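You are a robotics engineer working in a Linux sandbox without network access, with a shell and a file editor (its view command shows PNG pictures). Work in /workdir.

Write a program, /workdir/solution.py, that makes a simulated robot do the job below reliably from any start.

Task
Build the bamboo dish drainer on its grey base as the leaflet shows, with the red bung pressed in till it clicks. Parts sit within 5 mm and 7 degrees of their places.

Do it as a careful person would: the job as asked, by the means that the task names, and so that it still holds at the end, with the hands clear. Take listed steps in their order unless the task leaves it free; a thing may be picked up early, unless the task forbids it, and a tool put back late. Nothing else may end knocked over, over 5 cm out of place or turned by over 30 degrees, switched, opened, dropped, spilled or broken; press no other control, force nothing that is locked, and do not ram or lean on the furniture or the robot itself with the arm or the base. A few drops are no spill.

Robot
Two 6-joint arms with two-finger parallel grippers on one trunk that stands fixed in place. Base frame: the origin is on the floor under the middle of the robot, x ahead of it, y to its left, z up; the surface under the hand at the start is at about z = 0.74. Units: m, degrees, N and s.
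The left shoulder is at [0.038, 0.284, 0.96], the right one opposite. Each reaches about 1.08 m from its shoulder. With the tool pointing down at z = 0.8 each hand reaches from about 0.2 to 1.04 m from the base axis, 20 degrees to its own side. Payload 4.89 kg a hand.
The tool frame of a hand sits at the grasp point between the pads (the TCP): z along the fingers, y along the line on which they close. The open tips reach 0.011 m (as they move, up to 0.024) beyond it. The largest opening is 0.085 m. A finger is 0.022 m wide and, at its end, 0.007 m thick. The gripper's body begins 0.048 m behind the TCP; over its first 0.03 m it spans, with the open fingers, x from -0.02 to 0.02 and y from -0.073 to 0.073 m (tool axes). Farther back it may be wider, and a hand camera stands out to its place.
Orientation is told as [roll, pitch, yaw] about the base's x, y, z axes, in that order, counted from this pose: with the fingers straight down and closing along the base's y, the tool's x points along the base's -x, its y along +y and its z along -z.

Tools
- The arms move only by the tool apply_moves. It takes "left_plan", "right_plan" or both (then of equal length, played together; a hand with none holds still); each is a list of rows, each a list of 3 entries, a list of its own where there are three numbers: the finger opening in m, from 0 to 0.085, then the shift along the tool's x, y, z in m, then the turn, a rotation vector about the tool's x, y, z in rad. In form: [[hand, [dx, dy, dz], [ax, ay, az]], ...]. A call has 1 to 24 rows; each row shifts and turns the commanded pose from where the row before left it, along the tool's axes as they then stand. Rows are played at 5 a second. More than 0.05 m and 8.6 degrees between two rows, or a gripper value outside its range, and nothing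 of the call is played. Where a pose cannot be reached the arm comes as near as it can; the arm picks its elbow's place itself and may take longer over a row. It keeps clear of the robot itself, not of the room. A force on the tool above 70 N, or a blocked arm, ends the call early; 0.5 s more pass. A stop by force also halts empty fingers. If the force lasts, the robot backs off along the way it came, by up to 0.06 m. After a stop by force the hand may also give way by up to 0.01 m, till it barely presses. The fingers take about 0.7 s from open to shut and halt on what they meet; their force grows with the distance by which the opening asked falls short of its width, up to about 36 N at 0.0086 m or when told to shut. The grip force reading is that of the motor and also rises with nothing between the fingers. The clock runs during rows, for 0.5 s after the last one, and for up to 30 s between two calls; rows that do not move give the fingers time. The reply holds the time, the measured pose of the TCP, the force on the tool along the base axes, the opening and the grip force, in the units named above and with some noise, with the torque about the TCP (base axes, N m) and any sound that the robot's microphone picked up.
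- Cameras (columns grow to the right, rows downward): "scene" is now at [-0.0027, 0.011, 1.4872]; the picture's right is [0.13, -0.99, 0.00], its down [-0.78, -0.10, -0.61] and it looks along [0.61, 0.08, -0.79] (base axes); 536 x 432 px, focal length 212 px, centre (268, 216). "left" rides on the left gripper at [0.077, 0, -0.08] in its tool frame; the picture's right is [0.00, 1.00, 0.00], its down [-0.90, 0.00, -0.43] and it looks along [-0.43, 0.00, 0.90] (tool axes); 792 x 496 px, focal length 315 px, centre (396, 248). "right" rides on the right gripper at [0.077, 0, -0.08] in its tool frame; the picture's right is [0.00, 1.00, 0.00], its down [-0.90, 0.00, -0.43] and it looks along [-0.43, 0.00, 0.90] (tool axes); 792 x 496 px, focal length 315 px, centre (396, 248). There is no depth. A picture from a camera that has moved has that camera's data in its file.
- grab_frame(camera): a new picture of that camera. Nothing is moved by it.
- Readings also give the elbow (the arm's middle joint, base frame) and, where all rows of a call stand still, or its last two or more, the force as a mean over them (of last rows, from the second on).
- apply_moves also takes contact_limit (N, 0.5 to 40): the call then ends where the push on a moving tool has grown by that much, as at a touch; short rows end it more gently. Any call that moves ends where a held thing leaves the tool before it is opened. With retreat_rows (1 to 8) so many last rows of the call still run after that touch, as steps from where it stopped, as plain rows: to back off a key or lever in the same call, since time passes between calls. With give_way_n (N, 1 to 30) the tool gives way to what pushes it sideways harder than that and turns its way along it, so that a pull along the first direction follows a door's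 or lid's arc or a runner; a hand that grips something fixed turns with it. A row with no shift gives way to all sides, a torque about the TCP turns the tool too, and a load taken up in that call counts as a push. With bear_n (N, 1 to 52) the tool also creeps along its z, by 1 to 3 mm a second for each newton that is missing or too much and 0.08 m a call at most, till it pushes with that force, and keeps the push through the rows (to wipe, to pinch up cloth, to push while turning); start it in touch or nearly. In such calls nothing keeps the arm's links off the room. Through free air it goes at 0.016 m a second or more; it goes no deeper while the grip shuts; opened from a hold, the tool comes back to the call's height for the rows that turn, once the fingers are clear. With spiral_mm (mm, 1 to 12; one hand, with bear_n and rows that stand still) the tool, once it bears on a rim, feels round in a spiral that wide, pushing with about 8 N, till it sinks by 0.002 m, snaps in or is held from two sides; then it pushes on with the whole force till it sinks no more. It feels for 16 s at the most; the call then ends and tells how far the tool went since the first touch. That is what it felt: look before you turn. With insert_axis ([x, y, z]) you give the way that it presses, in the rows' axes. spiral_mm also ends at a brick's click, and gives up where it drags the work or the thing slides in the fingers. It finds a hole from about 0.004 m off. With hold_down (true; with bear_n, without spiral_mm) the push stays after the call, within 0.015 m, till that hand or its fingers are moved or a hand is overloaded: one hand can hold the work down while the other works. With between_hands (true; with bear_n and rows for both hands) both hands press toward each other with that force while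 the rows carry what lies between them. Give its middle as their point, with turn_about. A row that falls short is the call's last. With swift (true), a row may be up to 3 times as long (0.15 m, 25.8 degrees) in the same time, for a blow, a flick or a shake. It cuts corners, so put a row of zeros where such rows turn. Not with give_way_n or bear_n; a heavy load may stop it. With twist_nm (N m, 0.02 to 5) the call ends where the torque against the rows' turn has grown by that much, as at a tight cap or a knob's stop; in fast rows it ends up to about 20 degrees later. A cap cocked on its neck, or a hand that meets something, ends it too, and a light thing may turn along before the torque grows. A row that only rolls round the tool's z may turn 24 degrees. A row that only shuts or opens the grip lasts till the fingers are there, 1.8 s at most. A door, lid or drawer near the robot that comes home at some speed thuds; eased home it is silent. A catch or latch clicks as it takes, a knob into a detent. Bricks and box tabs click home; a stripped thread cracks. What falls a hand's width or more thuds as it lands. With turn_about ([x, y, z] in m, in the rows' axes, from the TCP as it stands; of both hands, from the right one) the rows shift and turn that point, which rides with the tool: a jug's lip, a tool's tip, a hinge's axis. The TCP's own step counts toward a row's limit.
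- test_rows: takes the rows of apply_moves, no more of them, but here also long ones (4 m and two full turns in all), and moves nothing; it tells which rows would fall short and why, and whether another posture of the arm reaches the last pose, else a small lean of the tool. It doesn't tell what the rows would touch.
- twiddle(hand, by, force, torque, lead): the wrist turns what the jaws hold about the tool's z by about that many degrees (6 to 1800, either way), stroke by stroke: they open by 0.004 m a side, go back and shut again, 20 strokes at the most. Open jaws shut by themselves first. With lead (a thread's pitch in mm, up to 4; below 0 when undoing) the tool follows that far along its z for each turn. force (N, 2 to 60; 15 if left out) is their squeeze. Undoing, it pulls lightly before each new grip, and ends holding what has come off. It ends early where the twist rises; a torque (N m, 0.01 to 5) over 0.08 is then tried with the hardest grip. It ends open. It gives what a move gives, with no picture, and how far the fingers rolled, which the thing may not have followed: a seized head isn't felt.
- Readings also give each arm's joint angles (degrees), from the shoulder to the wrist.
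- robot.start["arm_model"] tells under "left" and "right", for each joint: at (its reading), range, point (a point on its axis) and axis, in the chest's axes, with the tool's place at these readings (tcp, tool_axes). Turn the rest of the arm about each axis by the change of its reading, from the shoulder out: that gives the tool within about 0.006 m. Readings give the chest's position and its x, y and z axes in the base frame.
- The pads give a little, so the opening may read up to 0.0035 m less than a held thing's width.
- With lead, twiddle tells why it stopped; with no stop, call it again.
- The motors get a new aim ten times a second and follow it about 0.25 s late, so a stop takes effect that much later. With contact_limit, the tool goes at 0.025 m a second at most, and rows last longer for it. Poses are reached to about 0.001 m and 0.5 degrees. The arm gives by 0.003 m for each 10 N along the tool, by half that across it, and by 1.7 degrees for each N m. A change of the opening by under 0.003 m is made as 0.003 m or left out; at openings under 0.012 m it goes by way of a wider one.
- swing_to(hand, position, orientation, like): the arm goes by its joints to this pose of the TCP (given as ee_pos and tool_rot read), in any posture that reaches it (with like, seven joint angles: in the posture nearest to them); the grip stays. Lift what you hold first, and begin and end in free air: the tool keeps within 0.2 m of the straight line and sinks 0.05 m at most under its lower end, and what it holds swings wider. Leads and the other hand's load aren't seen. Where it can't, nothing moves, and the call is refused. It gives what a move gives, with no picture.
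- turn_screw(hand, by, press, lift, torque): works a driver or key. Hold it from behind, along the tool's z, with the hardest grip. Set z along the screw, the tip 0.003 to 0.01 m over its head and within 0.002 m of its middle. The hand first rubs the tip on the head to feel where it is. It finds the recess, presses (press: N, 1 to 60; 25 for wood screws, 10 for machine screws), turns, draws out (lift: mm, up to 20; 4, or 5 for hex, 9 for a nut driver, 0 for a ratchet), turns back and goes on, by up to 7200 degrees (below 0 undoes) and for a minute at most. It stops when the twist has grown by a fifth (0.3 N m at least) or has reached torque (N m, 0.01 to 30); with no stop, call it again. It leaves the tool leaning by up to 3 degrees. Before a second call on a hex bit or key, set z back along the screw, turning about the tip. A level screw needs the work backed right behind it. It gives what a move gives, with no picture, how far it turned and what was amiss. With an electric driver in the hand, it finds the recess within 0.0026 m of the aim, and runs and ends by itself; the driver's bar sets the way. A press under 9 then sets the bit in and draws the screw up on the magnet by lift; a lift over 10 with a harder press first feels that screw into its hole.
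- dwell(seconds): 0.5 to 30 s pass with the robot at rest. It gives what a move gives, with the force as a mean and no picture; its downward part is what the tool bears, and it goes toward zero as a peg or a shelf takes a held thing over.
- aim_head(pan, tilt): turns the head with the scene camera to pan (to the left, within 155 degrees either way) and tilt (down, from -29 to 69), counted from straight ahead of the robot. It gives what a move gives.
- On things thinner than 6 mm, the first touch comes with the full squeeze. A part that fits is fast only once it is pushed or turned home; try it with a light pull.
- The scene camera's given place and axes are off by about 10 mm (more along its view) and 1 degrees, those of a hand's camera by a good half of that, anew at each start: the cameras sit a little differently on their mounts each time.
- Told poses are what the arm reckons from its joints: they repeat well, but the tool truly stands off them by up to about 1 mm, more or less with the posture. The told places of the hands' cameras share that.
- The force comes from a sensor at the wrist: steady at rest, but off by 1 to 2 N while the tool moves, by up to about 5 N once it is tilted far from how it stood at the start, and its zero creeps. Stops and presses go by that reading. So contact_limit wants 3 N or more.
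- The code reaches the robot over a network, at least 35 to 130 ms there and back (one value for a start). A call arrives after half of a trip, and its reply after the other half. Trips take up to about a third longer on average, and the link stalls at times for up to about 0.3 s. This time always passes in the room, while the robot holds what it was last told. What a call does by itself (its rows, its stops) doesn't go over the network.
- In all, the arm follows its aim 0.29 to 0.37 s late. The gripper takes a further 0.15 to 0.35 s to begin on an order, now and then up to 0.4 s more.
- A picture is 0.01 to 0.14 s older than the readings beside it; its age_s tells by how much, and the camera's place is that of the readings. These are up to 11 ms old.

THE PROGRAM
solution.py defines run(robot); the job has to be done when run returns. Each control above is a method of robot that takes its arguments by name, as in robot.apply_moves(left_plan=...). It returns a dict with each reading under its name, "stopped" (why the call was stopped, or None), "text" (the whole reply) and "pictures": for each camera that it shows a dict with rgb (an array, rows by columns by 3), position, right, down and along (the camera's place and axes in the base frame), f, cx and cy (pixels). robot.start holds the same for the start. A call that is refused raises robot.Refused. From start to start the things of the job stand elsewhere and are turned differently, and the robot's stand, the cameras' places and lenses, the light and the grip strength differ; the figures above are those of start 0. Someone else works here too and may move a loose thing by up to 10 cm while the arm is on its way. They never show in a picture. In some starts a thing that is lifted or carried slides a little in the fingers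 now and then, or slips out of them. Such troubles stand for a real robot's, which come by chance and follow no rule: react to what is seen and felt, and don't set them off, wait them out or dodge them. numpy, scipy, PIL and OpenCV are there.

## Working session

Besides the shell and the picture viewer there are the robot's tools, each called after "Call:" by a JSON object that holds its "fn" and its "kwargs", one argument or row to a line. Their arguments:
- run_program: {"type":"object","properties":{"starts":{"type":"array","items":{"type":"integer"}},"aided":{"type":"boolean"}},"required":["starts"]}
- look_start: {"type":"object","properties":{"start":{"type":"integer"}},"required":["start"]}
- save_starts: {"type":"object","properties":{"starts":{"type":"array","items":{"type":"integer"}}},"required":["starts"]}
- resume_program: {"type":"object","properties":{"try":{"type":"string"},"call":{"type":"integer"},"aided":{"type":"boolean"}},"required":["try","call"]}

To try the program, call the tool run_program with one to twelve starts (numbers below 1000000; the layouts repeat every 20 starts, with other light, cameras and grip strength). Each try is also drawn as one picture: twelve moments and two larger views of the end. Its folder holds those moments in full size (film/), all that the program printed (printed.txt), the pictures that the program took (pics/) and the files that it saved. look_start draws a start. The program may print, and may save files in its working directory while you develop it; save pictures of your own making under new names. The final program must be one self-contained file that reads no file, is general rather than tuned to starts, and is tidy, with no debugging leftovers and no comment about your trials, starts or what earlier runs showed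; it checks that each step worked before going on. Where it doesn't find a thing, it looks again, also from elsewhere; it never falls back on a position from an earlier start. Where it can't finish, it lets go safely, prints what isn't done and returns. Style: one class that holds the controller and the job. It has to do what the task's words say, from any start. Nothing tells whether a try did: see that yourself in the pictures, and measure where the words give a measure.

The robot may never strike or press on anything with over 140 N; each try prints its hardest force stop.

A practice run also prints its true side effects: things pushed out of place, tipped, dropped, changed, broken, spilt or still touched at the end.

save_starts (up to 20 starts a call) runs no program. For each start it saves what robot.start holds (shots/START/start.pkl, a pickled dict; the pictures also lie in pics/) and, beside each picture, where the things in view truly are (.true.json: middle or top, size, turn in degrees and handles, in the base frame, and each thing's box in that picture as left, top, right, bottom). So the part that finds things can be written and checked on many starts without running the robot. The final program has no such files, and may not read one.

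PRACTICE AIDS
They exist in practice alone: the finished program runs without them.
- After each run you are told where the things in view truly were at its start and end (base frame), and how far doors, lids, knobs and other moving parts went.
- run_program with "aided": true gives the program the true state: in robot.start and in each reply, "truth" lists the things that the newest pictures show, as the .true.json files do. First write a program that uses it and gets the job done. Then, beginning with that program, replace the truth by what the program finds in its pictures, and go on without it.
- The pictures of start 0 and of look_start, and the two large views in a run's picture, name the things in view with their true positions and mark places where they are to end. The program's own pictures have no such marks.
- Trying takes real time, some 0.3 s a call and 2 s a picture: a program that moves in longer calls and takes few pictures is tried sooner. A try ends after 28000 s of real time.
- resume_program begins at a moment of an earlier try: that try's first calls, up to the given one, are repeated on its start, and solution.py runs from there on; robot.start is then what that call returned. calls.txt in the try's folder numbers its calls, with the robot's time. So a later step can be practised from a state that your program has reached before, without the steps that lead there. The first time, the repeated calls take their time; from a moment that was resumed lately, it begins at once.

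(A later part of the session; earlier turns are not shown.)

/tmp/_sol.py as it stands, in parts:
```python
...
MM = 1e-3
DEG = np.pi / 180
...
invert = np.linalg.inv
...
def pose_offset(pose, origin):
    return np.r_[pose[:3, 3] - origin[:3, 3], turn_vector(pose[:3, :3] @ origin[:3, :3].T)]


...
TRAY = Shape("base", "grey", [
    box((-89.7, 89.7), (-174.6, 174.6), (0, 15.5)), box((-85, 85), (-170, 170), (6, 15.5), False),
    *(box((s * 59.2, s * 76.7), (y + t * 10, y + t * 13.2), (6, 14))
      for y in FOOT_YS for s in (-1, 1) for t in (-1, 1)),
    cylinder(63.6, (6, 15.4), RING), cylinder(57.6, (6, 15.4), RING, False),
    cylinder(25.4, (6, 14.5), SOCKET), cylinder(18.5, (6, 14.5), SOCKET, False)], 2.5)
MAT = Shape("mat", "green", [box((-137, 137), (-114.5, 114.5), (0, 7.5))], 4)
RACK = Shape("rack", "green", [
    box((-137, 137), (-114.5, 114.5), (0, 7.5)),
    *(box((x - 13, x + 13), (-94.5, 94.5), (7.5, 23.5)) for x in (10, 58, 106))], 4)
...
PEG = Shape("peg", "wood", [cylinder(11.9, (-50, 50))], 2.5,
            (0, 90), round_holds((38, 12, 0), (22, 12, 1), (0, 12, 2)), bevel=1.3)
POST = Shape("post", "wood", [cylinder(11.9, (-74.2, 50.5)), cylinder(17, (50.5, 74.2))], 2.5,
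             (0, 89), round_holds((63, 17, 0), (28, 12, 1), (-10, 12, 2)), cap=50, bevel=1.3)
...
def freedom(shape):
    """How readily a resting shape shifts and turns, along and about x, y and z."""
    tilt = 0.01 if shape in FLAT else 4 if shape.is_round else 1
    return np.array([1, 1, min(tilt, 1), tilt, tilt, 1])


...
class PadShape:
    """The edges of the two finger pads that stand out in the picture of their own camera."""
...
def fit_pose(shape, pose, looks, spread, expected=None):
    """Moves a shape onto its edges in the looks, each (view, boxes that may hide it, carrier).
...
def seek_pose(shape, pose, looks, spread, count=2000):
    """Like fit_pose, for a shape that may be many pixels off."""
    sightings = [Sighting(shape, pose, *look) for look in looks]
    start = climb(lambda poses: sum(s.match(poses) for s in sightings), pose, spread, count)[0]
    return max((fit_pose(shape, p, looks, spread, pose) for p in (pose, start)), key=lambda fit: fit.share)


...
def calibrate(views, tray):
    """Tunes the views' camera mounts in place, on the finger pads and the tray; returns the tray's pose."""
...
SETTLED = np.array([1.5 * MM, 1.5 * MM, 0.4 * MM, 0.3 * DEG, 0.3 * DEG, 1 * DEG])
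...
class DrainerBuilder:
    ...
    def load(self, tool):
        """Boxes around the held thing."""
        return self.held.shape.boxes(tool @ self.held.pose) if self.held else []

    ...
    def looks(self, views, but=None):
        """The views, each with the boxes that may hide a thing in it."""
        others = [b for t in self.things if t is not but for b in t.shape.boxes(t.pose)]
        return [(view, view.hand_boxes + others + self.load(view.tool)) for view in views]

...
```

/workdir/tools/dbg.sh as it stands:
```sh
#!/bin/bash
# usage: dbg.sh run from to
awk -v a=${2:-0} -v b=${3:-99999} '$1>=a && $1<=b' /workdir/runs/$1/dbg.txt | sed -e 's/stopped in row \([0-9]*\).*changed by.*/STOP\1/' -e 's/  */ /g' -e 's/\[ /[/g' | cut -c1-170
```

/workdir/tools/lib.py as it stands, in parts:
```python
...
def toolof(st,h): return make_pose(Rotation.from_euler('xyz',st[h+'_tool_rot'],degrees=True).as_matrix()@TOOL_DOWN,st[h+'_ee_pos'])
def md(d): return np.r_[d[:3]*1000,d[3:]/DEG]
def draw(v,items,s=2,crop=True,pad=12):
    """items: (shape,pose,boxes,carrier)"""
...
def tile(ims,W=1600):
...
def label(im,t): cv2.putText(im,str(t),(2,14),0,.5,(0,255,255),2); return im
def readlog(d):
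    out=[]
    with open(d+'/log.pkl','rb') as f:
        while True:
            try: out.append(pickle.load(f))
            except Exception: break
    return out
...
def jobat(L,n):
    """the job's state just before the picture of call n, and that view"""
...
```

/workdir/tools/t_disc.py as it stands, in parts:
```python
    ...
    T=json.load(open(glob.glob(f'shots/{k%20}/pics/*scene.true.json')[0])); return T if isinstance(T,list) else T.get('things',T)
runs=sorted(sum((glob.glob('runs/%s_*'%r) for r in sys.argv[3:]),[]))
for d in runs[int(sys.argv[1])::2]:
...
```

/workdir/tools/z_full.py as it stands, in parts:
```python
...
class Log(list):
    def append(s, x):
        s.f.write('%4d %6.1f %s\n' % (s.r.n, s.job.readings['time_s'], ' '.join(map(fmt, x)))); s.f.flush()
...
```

```bash
cd /workdir && tools/dbg.sh 018_start8 0 125 | grep -v "review post\|review base\|review bung" | awk '!($1==29 && ($3=="peg"||$3=="post"))' | cut -c1-150 | head -70
```

```text
 22 302.7 seated far peg 1 0.88 0.79 222
 22 302.7 seated near rail 0.95 0.90 586
 22 302.7 seated far rail 0.94 0.89 888
 22 302.7 seated foot 2 0.89 0.63 236
 22 302.7 seated foot 1 0.98 0.87 286
 22 302.7 mat 0.89 758 [499.62 340.69 739.57][0. -0. 1.] left
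 29 326.1 seated bung 0.90 0.85 246
 29 326.1 rack 0.86 2075 [492.56 -318.21 739.55][-0. -0. 1.] right
 29 326.1 cup 0.87 746 [453.12 -428.21 796.09][0. 0.01 1. ] right
 29 326.1 plan STAGE peg right c5.4 w12 open [26, 26] at [499.15 -292.77 798.33] | lean 45 roll -20 | lean 33 roll 35 12
 31 339.6 review peg 0.99 0.95 84 [0.28 0.9 0.09 0.07 0.19 0. ]
 37 352.7 grip peg 1.00 1.00 84 [-0.61 -0.11 -0.35 -0.01 0.09 0.01]
 38 356.8 press 3 [-0.21 0.41 -1.13 -0.09 -0.13 -0.19] [0.4, 0.3, 0.4] None
 41 359.8 review peg 0.98 0.84 110 [6.8 0.8 -0.15 0.55 0.04 -0.56]
 47 372.2 review rail 1.00 0.99 1253 [0.61 1.37 -0.1 0.04 -0.01 -0.08]
 47 372.2 review rail 1.00 0.99 1254 [0.56 1.18 -0.24 0.08 0.07 -0.06]
 47 372.2 review foot 0.98 0.96 327 [0.55 2.02 0.39 0.15 0.07 -0.02]
 47 372.2 review foot 0.94 0.77 392 [0.26 0.58 1.03 0.09 -0. 0.13]
 47 372.2 review peg 0.94 0.85 333 [-0.55 -0.35 0.07 -0.42 0.01 -0.05]
 47 372.2 room 4.68 [429.33 37.64 745.48][0.02 1. 0. ]
 49 381.1 press 3 [-0.03 0.06 -0.57 -0.2 -0.1 0.2 ] [0.4, 0.0, 0.5] STOP13
 57 393.5 review rail 1.00 0.99 1244 [-0.02 0.04 -0.03 -0.03 -0.01 -0. ]
 57 393.5 review rail 1.00 0.99 1250 [0.04 0.06 -0.03 -0.02 -0.02 -0.01]
 57 393.5 review foot 0.98 0.92 326 [-0.05 0.02 0.1 0.02 0.02 -0.01]
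 57 393.5 review foot 0.95 0.83 392 [-0.07 0.04 -0.01 0. -0. -0. ]
 57 393.5 review peg 0.97 0.95 332 [-4.05 0.14 -0.14 -0.28 0. -0.05]
 57 393.5 room 8.84 [425.28 37.79 745.34][0.02 1. -0. ]
 59 402.5 press 3 [0.42 -0.09 -0.42 0. 0.1 0. ] [0.2, -0.5, 0.4] STOP13
 67 415.2 review rail 1.00 0.99 1248 [-0.02 0.09 0. 0.03 0.01 0.03]
 67 415.2 review rail 1.00 0.99 1249 [0.03 0.12 -0.01 0.01 -0. 0.04]
 67 415.2 review foot 0.98 0.96 326 [0.03 0.08 -0.03 -0.01 -0.04 0.04]
 67 415.2 review foot 0.94 0.80 433 [-0.17 0.13 0.03 -0.01 0.04 0.03]
 67 415.2 review peg 0.96 0.93 333 [3.06 -0.16 -0.11 -0.06 0. 0.11]
 67 415.2 room 5.70 [428.34 37.62 745.22][0.01 1. -0.01]
 69 424.3 press 3 [0.06 0.58 -0.76 0. -0.2 0. ] [0.2, -0.5, 1.1] STOP13
 77 437.0 review rail 1.00 0.99 1248 [0.02 -0.05 0.09 -0.02 0.01 -0.02]
 77 437.0 review rail 1.00 0.99 1247 [-0.11 -0.04 0.15 -0.01 0.01 -0.02]
 77 437.0 review foot 0.98 0.96 326 [-0.03 -0.05 0.14 -0. 0.01 0.03]
 77 437.0 review foot 0.95 0.81 391 [0.17 -0.09 0.02 0.01 -0.02 0. ]
 77 437.0 review peg 0.95 0.88 333 [-1.37 -0.01 -0.07 0.08 -0. 0. ]
 77 437.0 drag peg right [426.97 37.61 745.15][0.01 1. -0. ] [426.97 37.61 775.35][0. 0. -1.] [-1000. 0. 0.]
 79 453.0 press 3 [-0.17 -0.51 -0.25 -0.2 0.2 -0.2 ] [0.3, -0.1, 0.8] STOP12
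 80 455.3 dragged [0.5, -0.9, 5.8] None
 87 466.6 review rail 1.00 0.99 1246 [0.06 -0.03 -0.23 0.04 -0.01 0.03]
 87 466.6 review rail 0.97 0.91 1380 [0.2 -0.02 -0.28 0.04 -0.03 0.02]
 87 466.6 review foot 0.99 0.98 327 [0.25 -0.06 -0.37 -0. -0.06 0. ]
 87 466.6 review foot 0.91 0.80 438 [0.06 0.14 -0.18 0.01 -0.06 0.01]
 87 466.6 review peg 0.99 0.98 333 [-14.85 0.27 0.3 -0.33 0.05 -0.12]
 87 466.6 plan far peg 1 right c11.1 w12 open [26, 26] at [412.12 37.88 745.45] | lean 44 roll -113 | lean 45 roll 41
 90 476.9 review peg 1.00 1.00 110 [-0.3 0.25 0.03 0.23 -0. 0.13]
 96 490.1 grip peg 0.74 0.52 86 [0.86 0.97 0.23 -0.39 0.33 0.39]
 96 490.1 review rail 0.86 0.67 155 [1.54 2.7 -1.89 0.95 1.93 0.04]
 96 490.1 TROUBLE a rail is out of its place
 98 492.6 grip peg 0.98 0.84 88 [0.6 0.21 -0.63 -0.36 0.41 0.37]
 104 505.1 review rail 0.98 0.89 1031 [0. 0.01 -0.34 0.13 -0.05 0.13]
 104 505.1 review rail 0.96 0.88 1182 [-1.92 -2.29 1.39 -0.96 -1.94 -0.04]
 104 505.1 review foot 1.00 1.00 320 [0.33 -0.05 -0.01 0.04 -0. -0.03]
 104 505.1 review foot 0.92 0.75 332 [0.41 0.1 -0.27 0.04 -0.06 -0.09]
 104 505.1 plan STAGE peg right c6.1 w12 open [0, 26] at [20.64 1.18 47.96] | lean 6 roll 81 | lean 46 roll -29
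 106 514.4 grip peg 0.98 0.95 86 [0.08 -0.3 -1.34 -0.04 0.7 0.04]
 107 518.7 press 3 [0.38 0.27 0.33 -0.3 0.15 0.05] [0.2, 1.8, 1.6] STOP13
 110 521.9 review peg 0.96 0.89 111 [-0.08 -0.37 0.1 -0.09 0.61 -0. ]
 110 521.9 plan far peg 1 right c0.6 w12 open [26, 26] at [353.8 1.95 789.62] | lean 1 roll -47 | lean 0 roll 23
 112 526.2 review peg 1.00 1.00 111 [-0.38 -0.13 -0.16 -0.1 -0.68 0. ]
 117 535.7 grip peg 0.69 0.65 78 [0.27 -0.09 10.42 0.09 0.24 -0. ]
 117 535.7 review rail 0.96 0.80 290 [1.75 0.4 0.78 0.23 0.23 -0.01]
 117 535.7 aim [0. 0. 0.]
 118 538.9 press 7 [-0.28 0.12 12.68 0.08 -0.05 0.09] [-0.4, -1.0, 1.7] STOP11
 119 541.0 press 10 [-0.28 0.02 12.58 0.16 -0.1 0.09] [-0.2, -0.1, 1.7] STOP8
 121 543.9 grip peg 0.91 0.85 72 [3.57 0.06 -10.99 -0.04 7.81 0.01]
```

```bash
cd /workdir && cat > /tmp/x.py <<'E'
exec(open('/workdir/tools/lib.py').read())
L=readlog('runs/014_start105'); ims=[]
for n in (268,273,277,279):
    job,v=jobat(L,n); r=[t for t in job.things if t.shape in (RACK,POST)]
    im=draw(v,[(t.shape,t.pose,v.hand_boxes,np.eye(4)) for t in r],s=1,crop=False); ims.append(label(im,n))
cv2.imwrite('v/b.png',tile(ims,1600))
E
python3 /tmp/x.py; grep -l "no longer where" runs/0{09,10,11,12,13,14}*/dbg.txt | while read f; do echo $f $(grep -B3 "no longer where" $f | grep "plan\|review" | cut -c1-60 | tr -s ' ' | tail -2 | tr '\n' ' '); done
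```

```text
runs/011_start0/dbg.txt 311 648.1 plan cup right c0.0 w56 open [70, 70] at [ 526. 313 655.3 review cup 0.09 232 [ 0.22 0.3 0.03 0.31 0.
runs/012_start16/dbg.txt 54 138.8 plan foot 2 left c0.0 w18 open [32, 32] at [526 56 142.1 review foot 0.02 0.01 250 [ 0.15 -0.18 0. 0.
runs/012_start8/dbg.txt 76 188.6 plan near rail left c0.1 w20 open [34, 34] at [ 78 193.5 review rail 0.12 0.07 381 [ 0.33 -0.28 0.07 0.
runs/014_start101/dbg.txt 105 255.8 plan STAGE rail left c23.3 w26 open [40, 40] at 107 275.4 review rail 0.80 0.20 245 [-0.2 0.11 -0.77 0.
runs/014_start102/dbg.txt 56 156.9 plan foot 1 left c1.0 w18 open [32, 32] at [529 59 167.9 review foot 0.26 0.06 151 [ 7.1 17.18 -0.22 0.
runs/014_start103/dbg.txt 264 572.3 plan cup right c0.0 w56 open [70, 70] at [ 515. 266 580.7 review cup 0.10 0.04 248 [ 0.58 -0.29 0.04 -0.1
runs/014_start105/dbg.txt 94 242.2 plan foot 2 left c0.0 w18 open [32, 32] at [579 96 245.5 review foot 0.01 0.01 250 [ 0.5 -0.28 -0.17 0.
```

View /workdir/v/b.png

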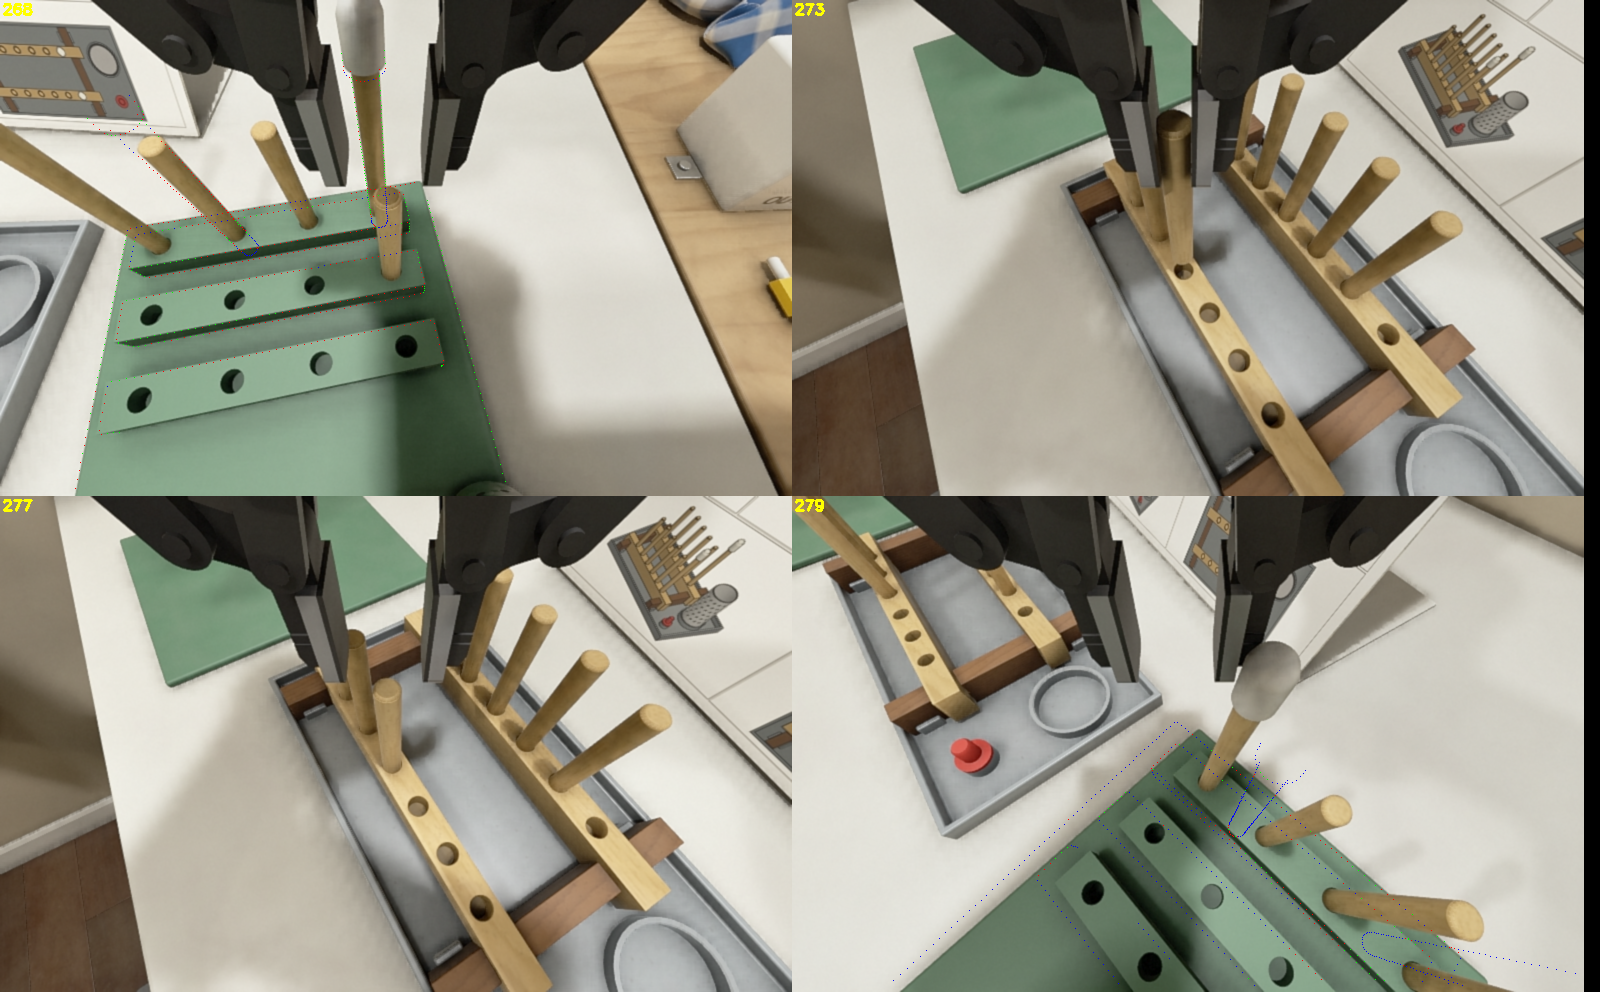

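```bash
cd /workdir && tools/dbg.sh 014_start105 0 135 | grep "peg\|post\|rack\|TROUB" | cut -c1-130; grep -o "tall glass post middle [^;]*" runs/014_start105/*.txt | head; cat shots/5/pics/*scene.true.json | python3 -c "
import json,sys
T=json.load(sys.stdin); T=T if isinstance(T,list) else T['things']
for t in T: print(t['name'],t['centre'])"
```

```text
 28 86.6 peg 0.86 333 [618.55 -297.29 798.31][0. -0.01 1. ] right
 28 86.6 peg 0.84 333 [602.82 -198.33 795.55][0.01 -0. 1. ] right
 28 86.6 peg 0.83 333 [610.82 -247.81 797.65][0. -0.01 1. ] right
 28 86.6 peg 0.85 315 [666.3 -290.23 798.31][0. -0.01 1. ] right
 28 86.6 peg 0.85 333 [642.47 -142.14 800.17][0. -0. 1.] right
 28 86.6 peg 0.88 292 [658.27 -240.57 797.09][0.01 -0.01 1. ] right
 28 86.6 peg 0.94 332 [689.97 -134.98 810.16][-0. -0. 1.] right
 28 86.6 peg 0.85 283 [705.81 -233.46 796.99][0. -0.01 1. ] right
 28 86.6 peg 0.83 313 [650.19 -191.22 796.65][0.01 -0. 1. ] right
 28 86.6 peg 0.83 332 [595.06 -149.17 797.31][0.01 -0.01 1. ] right
 28 86.6 post 0.85 367 [713.86 -283.11 820.83][-0. -0. 1.] right
 41 128.7 review peg 0.64 0.53 292 [-0.62 -0.58 -0.06 -0.15 0.83 0. ]
 41 128.7 review peg 0.60 0.38 333 [0.17 -0.23 0.21 0.32 -0.31 -0. ]
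 41 128.7 review peg 0.66 0.40 312 [-0.24 -0.46 0.07 -0.07 0.46 0. ]
 41 128.7 review peg 0.86 0.73 310 [-0.47 -0.1 -0.04 -0.37 0.21 0. ]
 41 128.7 review peg 0.84 0.66 320 [0.59 0.57 -0.11 0.41 -0.56 -0. ]
 41 128.7 review peg 0.79 0.69 322 [-0.34 -0.03 0.05 0.06 0.32 0. ]
 41 128.7 review peg 0.89 0.72 332 [0.3 0.49 0. -0.08 0.08 0. ]
 41 128.7 review peg 0.84 0.58 322 [0.15 0.11 0.03 0.11 -0.01 -0. ]
 41 128.7 review peg 0.72 0.48 333 [0.11 -0. 0.06 0.05 0.01 -0. ]
 41 128.7 review peg 0.68 0.39 314 [0.61 0.17 0.08 0.22 -0.81 -0. ]
 41 128.7 review post 0.84 0.70 392 [0.14 -0.13 0.05 0.06 0.17 0. ]
 41 128.7 rack 0.69 1404 [596.83 -225.12 740.1 ][-0. -0. 1.] right
 41 128.7 post 0.77 271 [697.99 -183.82 812.98][-0.01 -0. 1. ] right
 49 146.5 TROUBLE the bung has left the fingers
 56 158.7 review peg 0.93 0.63 246 [1.65 -0.16 0.35 -0.17 -1.45 -0. ]
 56 158.7 review peg 0.88 0.69 252 [0.52 -0.24 2.99 -0.26 -0.49 -0. ]
 56 158.7 review peg 0.89 0.75 249 [0.9 -0.02 0.99 -0.25 -0.76 -0. ]
 56 158.7 review peg 0.88 0.67 252 [-0.02 -0.34 1.39 -0.41 0.36 0. ]
 56 158.7 review rack 0.58 0.49 1418 [-0.14 -0.18 -0. 0. 0. -0.16]
 76 206.5 TROUBLE the foot has left the fingers
 96 245.5 TROUBLE the foot is no longer where it was
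 131 321.2 TROUBLE the rail has left the fingers
notched drainer foot [0.58, 0.417, 0.76]
drilled drainer rail [0.6, 0.521, 0.761]
notched drainer foot [0.58, 0.365, 0.76]
drilled drainer rail [0.6, 0.469, 0.761]
plate peg [0.698, -0.183, 0.799]
plate peg [0.706, -0.233, 0.799]
plate peg [0.643, -0.141, 0.799]
plate peg [0.651, -0.191, 0.799]
plate peg [0.659, -0.24, 0.799]
tall glass post [0.691, -0.134, 0.823]
plate peg [0.666, -0.29, 0.799]
plate peg [0.596, -0.149, 0.799]
plate peg [0.604, -0.198, 0.799]
plate peg [0.611, -0.247, 0.799]
plate peg [0.619, -0.297, 0.799]
tall glass post [0.714, -0.282, 0.823]
```

```bash
cd /workdir && tools/dbg.sh 014_start105 0 42 | grep -v "peg\|post" | cut -c1-130; cat > /tmp/x.py <<'E'
exec(open('/workdir/tools/lib.py').read())
L=readlog('runs/014_start105'); ims=[]
P=[n for n in range(45) if L[n][0]=="grab_frame" and L[n][1]["camera"]!="scene"]; print(P)
job=jobat(L,[n for n in range(42,60) if 'snap' in L[n][2]][0])[0]
for n in P[9:12]:
    v=jobat(L,n)[1]; r=[t for t in job.things if t.shape in (RACK,POST,PEG,TRAY)]
    im=draw(v,[(t.shape,t.pose,job.looks([v],t)[0][1],np.eye(4)) for t in r if t.shape is not TRAY],s=2,crop=True); ims.append(label(im,n))
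cv2.imwrite('v/b.png',tile(ims,1600))
E
python3 /tmp/x.py
```

```text
 21 42.5 mat 0.93 758 [599.28 441.88 740.15][-0. -0. 1.] left
 21 42.5 rail 0.99 1674 [599.38 468.16 762.39][0. -0.02 1. ] left
 21 42.5 rail 0.97 1659 [599.41 519.84 762.1 ][0. -0.01 1. ] left
 21 42.5 foot 0.98 967 [579.27 415.98 761.37][0. 0.01 1. ] left
 21 42.5 foot 0.93 899 [579.23 364.23 761.78][0. 0. 1.] left
 28 86.6 review base 0.73 0.65 2743 [-0.92 -0.17 -0. 0. 0. 0. ]
 28 86.6 cup 0.71 736 [521.3 -337.37 793.74][0. -0. 1.] right
 28 86.6 bung 0.74 431 [470.57 -239.66 754.9 ][-0.03 -0.02 1. ] right
 34 110.6 review base 0.82 0.72 3920 [0.62 0.22 -0. -0. -0. -0.07]
 41 128.7 review base 0.74 0.68 2763 [-0.15 -0.18 0. 0. -0. 0.1 ]
 41 128.7 review cup 0.71 0.62 689 [-0.35 -0.54 0.08 -0.03 -0.09 -0. ]
 41 128.7 review bung 0.57 0.43 343 [-0.28 -0.25 -0.03 -0.58 -0.09 -0.01]
 41 128.7 rack 0.69 1404 [596.83 -225.12 740.1 ][-0. -0. 1.] right
 41 128.7 plan bung right c1.2 w14 open [28, 28] at [470.29 -239.91 754.86] | lean 2 roll -3 | lean 0 roll 5
[4, 6, 8, 11, 13, 15, 17, 19, 21, 24, 26, 28, 30, 32, 34, 37, 39, 41, 43]
```

View /workdir/v/b.png

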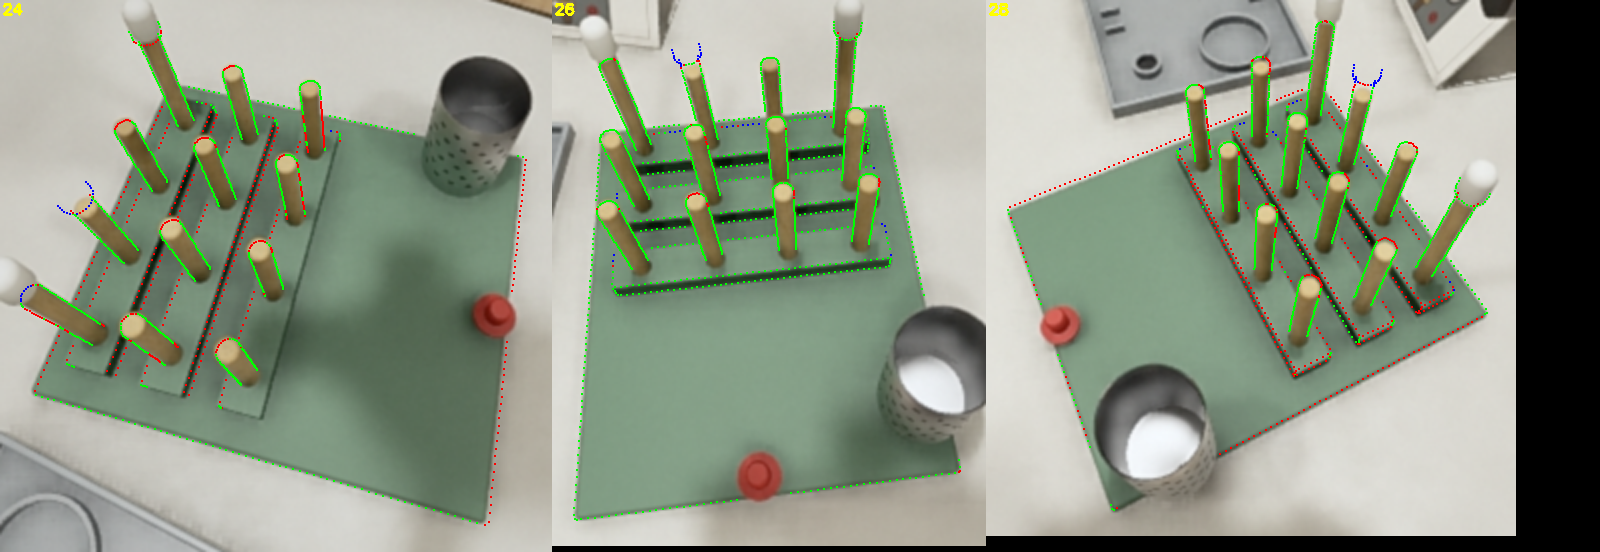

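```bash
cd /workdir && cat > tools/t_cal.py <<'E'
# calibration quality of logged runs
exec(open('/workdir/tools/lib.py').read())
runs=sorted(sum((glob.glob('runs/%s_*'%r) for r in sys.argv[2:]),[]))
for d in runs[int(sys.argv[1])::2]:
    L=readlog(d); P=[n for n in range(len(L)) if L[n][0]=="grab_frame" and L[n][1]["camera"]!="scene"]
    if len(P)<13 or 'snap' not in L[P[6]][2]: continue
    job=jobat(L,P[12])[0]; V=[jobat(L,n)[1] for n in P[:12]]
    for v in V: v.mount=job.mounts[v.hand]
    out=d[5:].replace('_start','s').ljust(8)
    for h,vs,ws,fl in (('right',V[:3],V[9:12],RACK),('left',V[3:6],V[6:9],MAT)):
        tr=[fit_pose(TRAY,job.bench,[(v,v.hand_boxes)],SETTLED*1e-3).share for v in vs]
        pd=[fit_pose(PadShape(v.gap),np.eye(4),[(v,(),v.tool)],SETTLED*1e-3).share for v in vs]
        t=[t for t in job.things if t.shape is fl]
        f=fit_pose(fl,t[0].pose,job.looks(ws,t[0]),SETTLED*freedom(fl)).share if t else 0
        out+=' | '+' '.join('%2.0f'%min(99,100*x) for x in tr+pd)+' f%2.0f '%(100*f)+str(md(pose_offset(invert(job.told[h])@job.mounts[h],np.eye(4))).round(1))
    print(out.replace('  ',' '),flush=True)
E
export OMP_NUM_THREADS=1; (python3 tools/t_cal.py 0 010 011 012 013 014 > /tmp/o0 & python3 tools/t_cal.py 1 010 011 012 013 014 > /tmp/o1; wait); sort /tmp/o0 /tmp/o1 | tr -s ' '
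```

```text
010s19 | 96 95 84 96 98 91 f90 [ 0.3 6. 13.4 0.1 -0.5 0.5] | 89 96 93 99 94 97 f92 [-6.9 -2.3 2.8 -0.1 -0.7 0.5]
010s2 | 96 92 85 96 98 94 f97 [-1.4 4.1 3.2 -0.5 -0.2 0.6] | 91 93 94 99 98 97 f81 [ 5.1 -1.3 -5.9 0. 0.2 0.4]
010s4 | 90 92 82 92 98 92 f96 [ 4.7 5.1 -7.3 -0.3 0. -0.3] | 88 95 91 99 98 93 f93 [ 4.3 2.9 2.7 -0.1 0.5 -0.1]
010s5 | 94 96 82 97 96 89 f96 [-3. 2.4 9.2 0. 0.4 -0.3] | 90 95 95 98 98 94 f92 [-1.6 4.7 3.7 0.3 -0.6 0.9]
011s0 | 86 93 87 98 97 88 f86 [ 4.4 2.9 11.9 -0.6 -0. -0.4] | 93 93 94 96 99 98 f93 [ 0.6 -5.7 7.6 0. -0.3 0.4]
011s1 | 97 94 86 97 96 92 f95 [ 5. -2.1 5.4 -0.1 0.1 -0.4] | 92 97 92 99 97 97 f100 [ 1.2 5.2 6.3 0.1 -0.4 -0.2]
011s12 | 87 90 78 98 99 86 f91 [ 1.1 -3.3 3. -0.2 -0.4 -0. ] | 86 94 89 99 97 98 f86 [-5.1 -3.7 -2.1 -0.5 0.4 0.1]
011s14 | 96 92 85 95 99 92 f89 [ 5. -3.4 -6.7 0.1 -0.1 -0.4] | 92 94 93 99 99 96 f82 [ 2.1 -0.7 -3.4 0.7 -0.3 -0.2]
011s17 | 94 93 84 98 99 97 f95 [ 2.6 0.1 -3.8 -0.3 0.1 0.2] | 93 95 93 99 98 95 f93 [-1.7 -0.6 1.5 -0. 0.4 -0.6]
011s6 | 95 93 80 96 96 90 f88 [ -1.2 3.1 -12.9 -0. 0. -0.3] | 89 94 91 99 97 94 f80 [ 0.3 3. 12.2 0.2 -0.5 -0.3]
011s7 | 95 92 85 97 98 92 f95 [ 0.3 0.8 -7.1 0. -0.7 -0.2] | 91 92 92 98 96 97 f92 [-3. 3. -4.8 -0.7 -0.2 -0.4]
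012s10 | 96 91 85 96 96 90 f91 [ 0.8 -2.6 -3.9 -0.4 0.2 -0.2] | 88 93 86 99 98 97 f94 [ -0.1 2.5 -24.6 -0.2 0.3 -0. ]
012s11 | 96 92 87 92 99 93 f98 [-4.7 -2.5 -6.2 0.6 -0.4 0.5] | 91 94 92 99 92 93 f99 [ 1.4 -6.2 8. -0.3 -0.4 0.5]
012s13 | 95 93 80 95 99 92 f87 [-3.7 4.1 -6.7 -0.8 0.1 0.1] | 93 97 94 99 99 94 f91 [-0.8 1.2 -1.7 -0.2 0.6 -0.5]
012s15 | 95 93 85 94 98 90 f98 [ 4.6 0.5 3. -0. -0.4 0.3] | 91 95 93 99 97 99 f88 [-5.1 -4.4 0.5 -0.4 -0.3 0.6]
012s16 | 93 92 88 98 98 93 f89 [ 0. 2.9 -1.1 -0.6 0.2 0.2] | 93 95 94 99 99 97 f90 [-3.1 -1.1 6.7 -0.4 -0. 0.5]
012s18 | 81 96 46 89 95 94 f84 [-1.3 0.3 6.7 0.2 -0.3 0.5] | 69 96 36 81 89 77 f84 [-5.5 1.8 2.4 -0.3 -0.2 -0.4]
012s3 | 94 94 85 93 99 90 f97 [ 4.3 5.6 4.2 -0.4 0.1 -0.4] | 93 95 94 99 98 95 f97 [ 3.9 2.6 -8.8 0.4 0.1 0.1]
012s8 | 94 88 85 99 99 94 f97 [ 4.4 -0.5 4.4 0.5 -0.2 0.6] | 93 93 92 91 94 93 f90 [-2.8 0.1 -1.2 -0.6 0. 0.2]
013s10 | 95 91 89 96 96 91 f89 [ 0.7 -2.7 -3.9 -0.4 0.3 -0.2] | 89 94 91 99 98 96 f95 [ -0.3 2.4 -24.6 -0.2 0.4 -0. ]
013s13 | 94 93 83 96 99 92 f88 [-3.7 4.2 -6.6 -0.8 0.1 0.1] | 94 95 94 99 99 95 f94 [-0.7 1.2 -1.7 -0.2 0.6 -0.5]
013s18 | 91 97 49 94 99 93 f78 [-1.3 0.3 6.7 0.1 -0.3 0.5] | 67 96 39 80 84 74 f85 [-5.4 1.9 2.3 -0.3 -0.2 -0.4]
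013s29 | 96 96 81 95 98 93 f93 [ 0.8 7.3 0.2 0.3 -0.1 0.4] | 91 98 93 94 95 98 f96 [0.5 2.1 2.1 0.6 0.2 0.3]
013s32 | 94 91 76 83 89 83 f86 [ 5. 4.6 -2.4 -0.4 -0.8 -0.9] | 90 92 90 95 94 91 f85 [-0.6 -1.9 7.9 0.4 0.1 0.1]
013s37 | 92 93 78 99 98 94 f95 [ 2.4 1. 1.2 -0.1 -0.2 -0.1] | 90 97 93 99 97 97 f92 [ -1.4 -0. -11.1 -0.4 -0.2 0.6]
013s46 | 95 92 87 96 96 90 f97 [-7.1 2.3 3.6 -0.4 -0.1 0.1] | 91 96 94 89 88 89 f92 [ 1.3 1.3 -0.3 -0. -0.2 -0.2]
013s8 | 94 88 86 97 98 93 f96 [ 4.3 -0.6 4.4 0.5 -0.1 0.7] | 94 93 93 94 94 93 f89 [-2.8 0.1 -1.3 -0.6 0. 0.2]
014s100 | 94 91 82 99 97 85 f94 [ 6.4 -3.1 5. -0.2 -0.1 0.3] | 92 97 89 99 99 97 f97 [-2.6 -4.6 -4.9 0.1 0.1 0.3]
014s101 | 96 93 83 97 99 94 f95 [-1.4 3.3 8.5 0.6 0.4 0.7] | 91 96 93 99 97 94 f100 [ 2.8 -5.7 5. -0. 0.2 0.5]
014s102 | 96 96 80 99 98 92 f98 [-1.1 5.3 9. -0. -0.7 0.1] | 92 96 94 98 98 97 f93 [-4.7 2. 0.3 0.5 0. -0.3]
014s103 | 93 95 81 98 98 90 f93 [-0.7 -0.8 -0.7 -0.5 -0.3 -0.5] | 93 95 94 99 99 95 f94 [-2.4 -1.2 4.3 -0.1 0.1 0.2]
014s104 | 95 95 81 98 99 91 f96 [-0.3 -4.4 -5.4 0.1 0.6 0.4] | 90 94 97 99 96 93 f90 [ 4.5 -3.1 1.9 0.1 -0.4 -0.8]
014s105 | 68 93 59 92 99 89 f 0 [-5.1 -5. 12.6 -0.2 0.6 0.3] | 84 95 93 93 94 90 f95 [ 3.6 4.5 -0.5 0.1 -0.9 -0.1]
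014s106 | 95 94 84 92 93 85 f91 [ 5.3 6.3 2.9 -0.1 -0.1 0.5] | 92 96 92 94 95 98 f100 [-1.2 -4.9 -8.3 -0.1 -0. 0.6]
014s107 | 94 95 87 95 98 92 f96 [ 6.4 7.3 -2.4 0.2 -0.1 0.4] | 91 92 93 98 98 97 f91 [-2.2 -1.1 -1.3 -0.3 -0.5 0.4]
```

```bash
cd /workdir && cat > /tmp/x.py <<'E'
exec(open('/workdir/tools/lib.py').read())
ims=[]
for d,idx in (('014_start105',(0,2)),('013_start18',(2,5))):
    L=readlog('runs/'+d); P=[n for n in range(len(L)) if L[n][0]=="grab_frame" and L[n][1]["camera"]!="scene"]
    job=jobat(L,P[12])[0]
    for i in idx:
        v=jobat(L,P[i])[1]; v.mount=job.mounts[v.hand]
        im=draw(v,[(TRAY,job.bench,v.hand_boxes,np.eye(4))],s=2,crop=True)[:, :800]; ims.append(label(np.ascontiguousarray(im),d+' %d'%i))
cv2.imwrite('v/b.png',tile(ims,1600))
E
python3 /tmp/x.py
```

```text
(no output)
```

View /workdir/v/b.png

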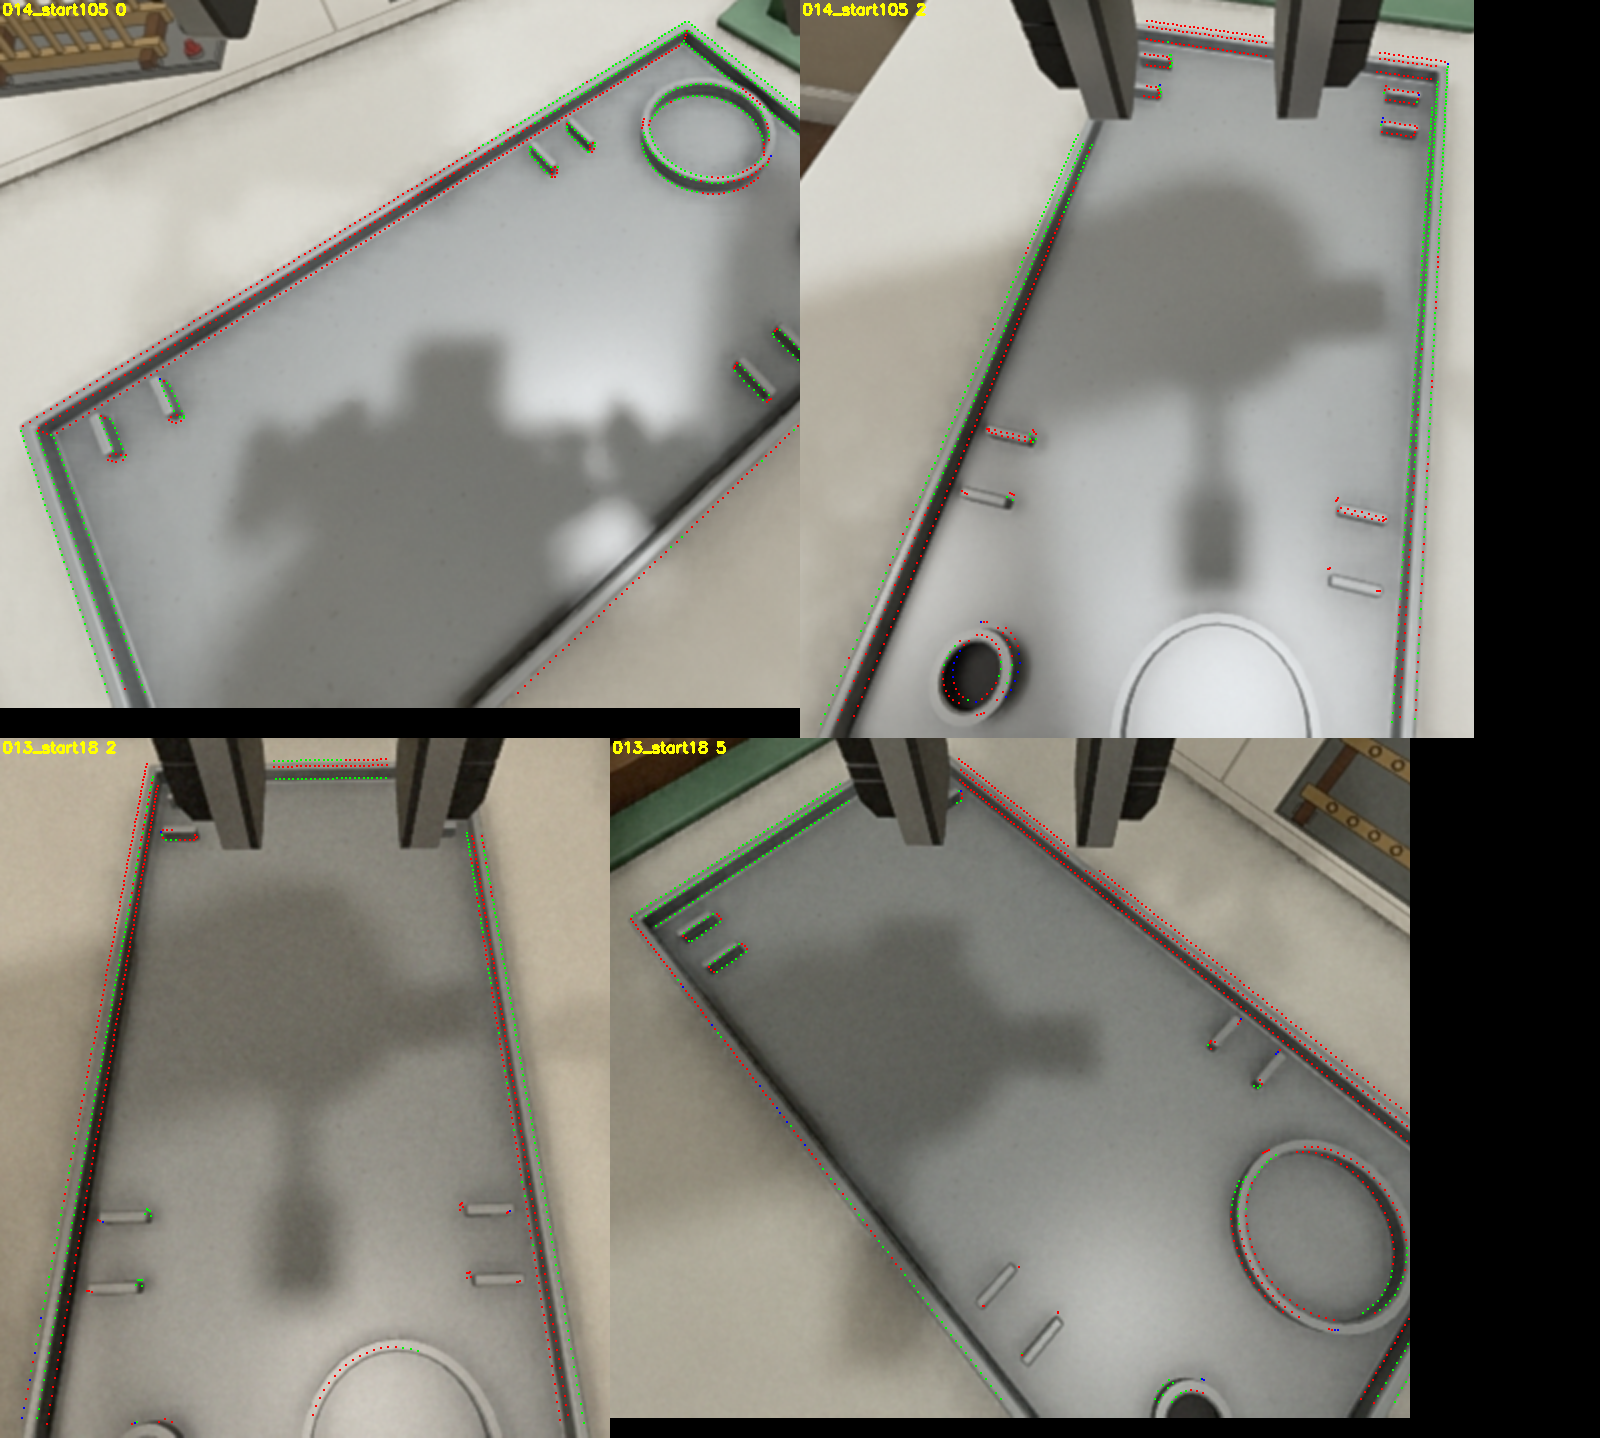

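```bash
cd /workdir && cat > /tmp/x.py <<'E'
exec(open('/workdir/tools/lib.py').read())
for d,idx in (('014_start105',(0,1,2)),('013_start18',(0,1,2)),('013_start18',(3,4,5)),('013_start8',(0,1,2))):
    L=readlog('runs/'+d); P=[n for n in range(len(L)) if L[n][0]=="grab_frame" and L[n][1]["camera"]!="scene"]
    job=jobat(L,P[12])[0]; V=[jobat(L,P[i])[1] for i in idx]; print(d,idx)
    for v,i in zip(V,idx):
        v.mount=job.mounts[v.hand]
        f=seek_pose(TRAY,job.bench,[(v,v.hand_boxes)],np.array([3*MM]*3+[.5*DEG]*3),4000)
        pic=L[P[i]][2]['pictures'][v.hand]
        print('  ',round(f.share,2),md(pose_offset(f.pose,job.bench)),'age',pic.get('age_s'),'tool-readings',md(pose_offset(v.tool,toolof(L[P[i]-1][2],v.hand))), L[P[i]-1][2][v.hand+'_joint angles'])
    tray=job.bench
    for k in range(3):
        tray=calibrate(V,tray)
        print('   cal',[round(fit_pose(TRAY,tray,[(v,v.hand_boxes)],SETTLED*1e-3).share,2) for v in V],[round(fit_pose(PadShape(v.gap),np.eye(4),[(v,(),v.tool)],SETTLED*1e-3).share,2) for v in V],md(pose_offset(invert(job.told[v.hand])@v.mount,np.eye(4))),md(pose_offset(tray,job.bench)))
E
python3 /tmp/x.py | sed 's/np.float64//g'
```

```text
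014_start105 (0, 1, 2)
   0.96 [ 0.96 -0.25  0.15  0.24 -0.13 -0.01] age 0.024 tool-readings [ 0.14 -0.14  0.28 -0.07 -0.03  0.04] [34.9, 41.0, 0.0, 64.1, 106.8, 95.0, 72.7]
   0.95 [ 0.1  -0.54  0.03  0.1   0.12 -0.02] age 0.044 tool-readings [ 0.21 -0.19  0.3   0.02  0.11 -0.06] [32.2, 36.9, 0.0, 72.0, 114.2, 90.1, 0.0]
   0.87 [ 0.52 -1.75 -0.64  0.03  0.2   0.06] age 0.04 tool-readings [ 0.19 -0.5  -0.35 -0.07  0.08  0.03] [29.4, 39.3, 0.0, 67.1, 107.9, 84.9, -72.6]
   cal [(0.95), (0.93), (0.85)] [(0.96), (0.98), (0.88)] [-4.63 -5.12 12.55 -0.38  0.31  0.38] [ 1.03 -1.04  0.22 -0.03 -0.01 -0.21]
   cal [(0.95), (0.93), (0.85)] [(0.96), (0.98), (0.88)] [-4.62 -5.12 12.55 -0.38  0.31  0.39] [ 1.03 -1.03  0.22 -0.04 -0.02 -0.22]
   cal [(0.95), (0.93), (0.85)] [(0.96), (0.98), (0.88)] [-4.62 -5.12 12.55 -0.38  0.31  0.39] [ 1.03 -1.02  0.22 -0.05 -0.02 -0.23]
013_start18 (0, 1, 2)
   0.96 [ 0.28  0.03  0.19  0.32 -0.04  0.02] age 0.043 tool-readings [-0.21 -0.5   0.21 -0.05  0.03 -0.01] [21.9, 41.7, 0.0, 62.8, 106.1, 95.2, 72.8]
   0.95 [ 0.14 -0.02  0.16 -0.    0.07 -0.01] age 0.043 tool-readings [ 0.14 -0.04  0.07 -0.02 -0.   -0.04] [19.2, 37.7, 0.0, 70.8, 113.9, 90.1, 0.1]
   0.9 [ 1.13 -0.6   0.18 -0.21 -0.16  0.03] age 0.033 tool-readings [-0.05  0.53  0.53  0.1  -0.04  0.03] [16.6, 40.1, 0.0, 65.7, 107.4, 84.9, -72.6]
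   cal [(0.96), (0.93), (0.82)] [(0.95), (0.99), (0.9)] [-1.52  0.16  6.66 -0.01 -0.19  0.38] [0.82 0.06 0.28 0.03 0.   0.03]
   cal [(0.96), (0.93), (0.82)] [(0.95), (0.99), (0.9)] [-1.53  0.17  6.66 -0.01 -0.19  0.37] [0.82 0.04 0.27 0.05 0.01 0.04]
   cal [(0.96), (0.93), (0.82)] [(0.95), (0.99), (0.9)] [-1.54  0.17  6.66 -0.01 -0.19  0.37] [0.82 0.04 0.27 0.06 0.01 0.05]
013_start18 (3, 4, 5)
   0.94 [-0.52 -1.2   0.19 -0.1  -0.28  0.13] age 0.03 tool-readings [-0.72  0.2   0.1   0.01  0.14 -0.05] [22.5, 45.2, 0.0, 56.7, 103.3, 84.9, -72.4]
   0.95 [-0.29 -0.27  0.    0.14 -0.01  0.12] age 0.021 tool-readings [-0.   -0.15  0.   -0.04  0.05 -0.03] [25.1, 42.6, 0.0, 62.4, 110.4, 89.8, 0.0]
   0.93 [-1.31  0.08  0.13  0.04  0.1   0.11] age 0.021 tool-readings [ 0.39  0.01  0.3  -0.   -0.01 -0.07] [27.5, 47.4, 0.0, 52.8, 101.6, 94.9, 72.4]
   cal [(0.93), (0.96), (0.93)] [(0.99), (0.97), (0.92)] [-5.46  1.58  3.16 -0.24 -0.26 -0.59] [-1.09 -0.74 -0.98 -0.02 -0.02  0.27]
   cal [(0.93), (0.96), (0.93)] [(0.99), (0.97), (0.91)] [-5.47  1.58  3.16 -0.24 -0.26 -0.6 ] [-1.09 -0.73 -0.98 -0.03 -0.03  0.28]
   cal [(0.93), (0.96), (0.93)] [(0.99), (0.97), (0.91)] [-5.47  1.58  3.16 -0.24 -0.26 -0.6 ] [-1.09 -0.73 -0.98 -0.03 -0.03  0.27]
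013_start8 (0, 1, 2)
   0.96 [-0.37 -0.1   0.07  0.01 -0.13  0.07] age 0.043 tool-readings [-0.34 -0.15 -0.35 -0.1   0.01  0.02] [33.5, 21.8, 0.0, 94.9, 118.3, 95.1, 73.5]
   0.91 [-0.07  0.16 -0.18  0.04 -0.05  0.02] age 0.04 tool-readings [-0.18 -0.12 -0.4  -0.06  0.06  0.01] [30.1, 18.2, 0.0, 101.1, 124.6, 90.1, 0.0]
   0.87 [ 0.09  0.61  0.04 -0.01 -0.03 -0.01] age 0.037 tool-readings [ 0.17 -0.12 -0.4   0.04  0.05  0.  ] [26.6, 20.0, 0.0, 97.4, 118.8, 84.9, -73.1]
   cal [(0.95), (0.9), (0.88)] [(0.97), (0.97), (0.93)] [ 4.04 -0.56  4.57  0.53 -0.03  0.58] [-0.2   0.33 -0.3  -0.    0.01  0.11]
   cal [(0.95), (0.9), (0.88)] [(0.97), (0.97), (0.93)] [ 4.04 -0.56  4.57  0.53 -0.03  0.58] [-0.2   0.34 -0.3  -0.    0.01  0.11]
   cal [(0.95), (0.9), (0.88)] [(0.97), (0.97), (0.93)] [ 4.04 -0.56  4.57  0.53 -0.03  0.58] [-0.2   0.34 -0.3  -0.    0.02  0.11]
```

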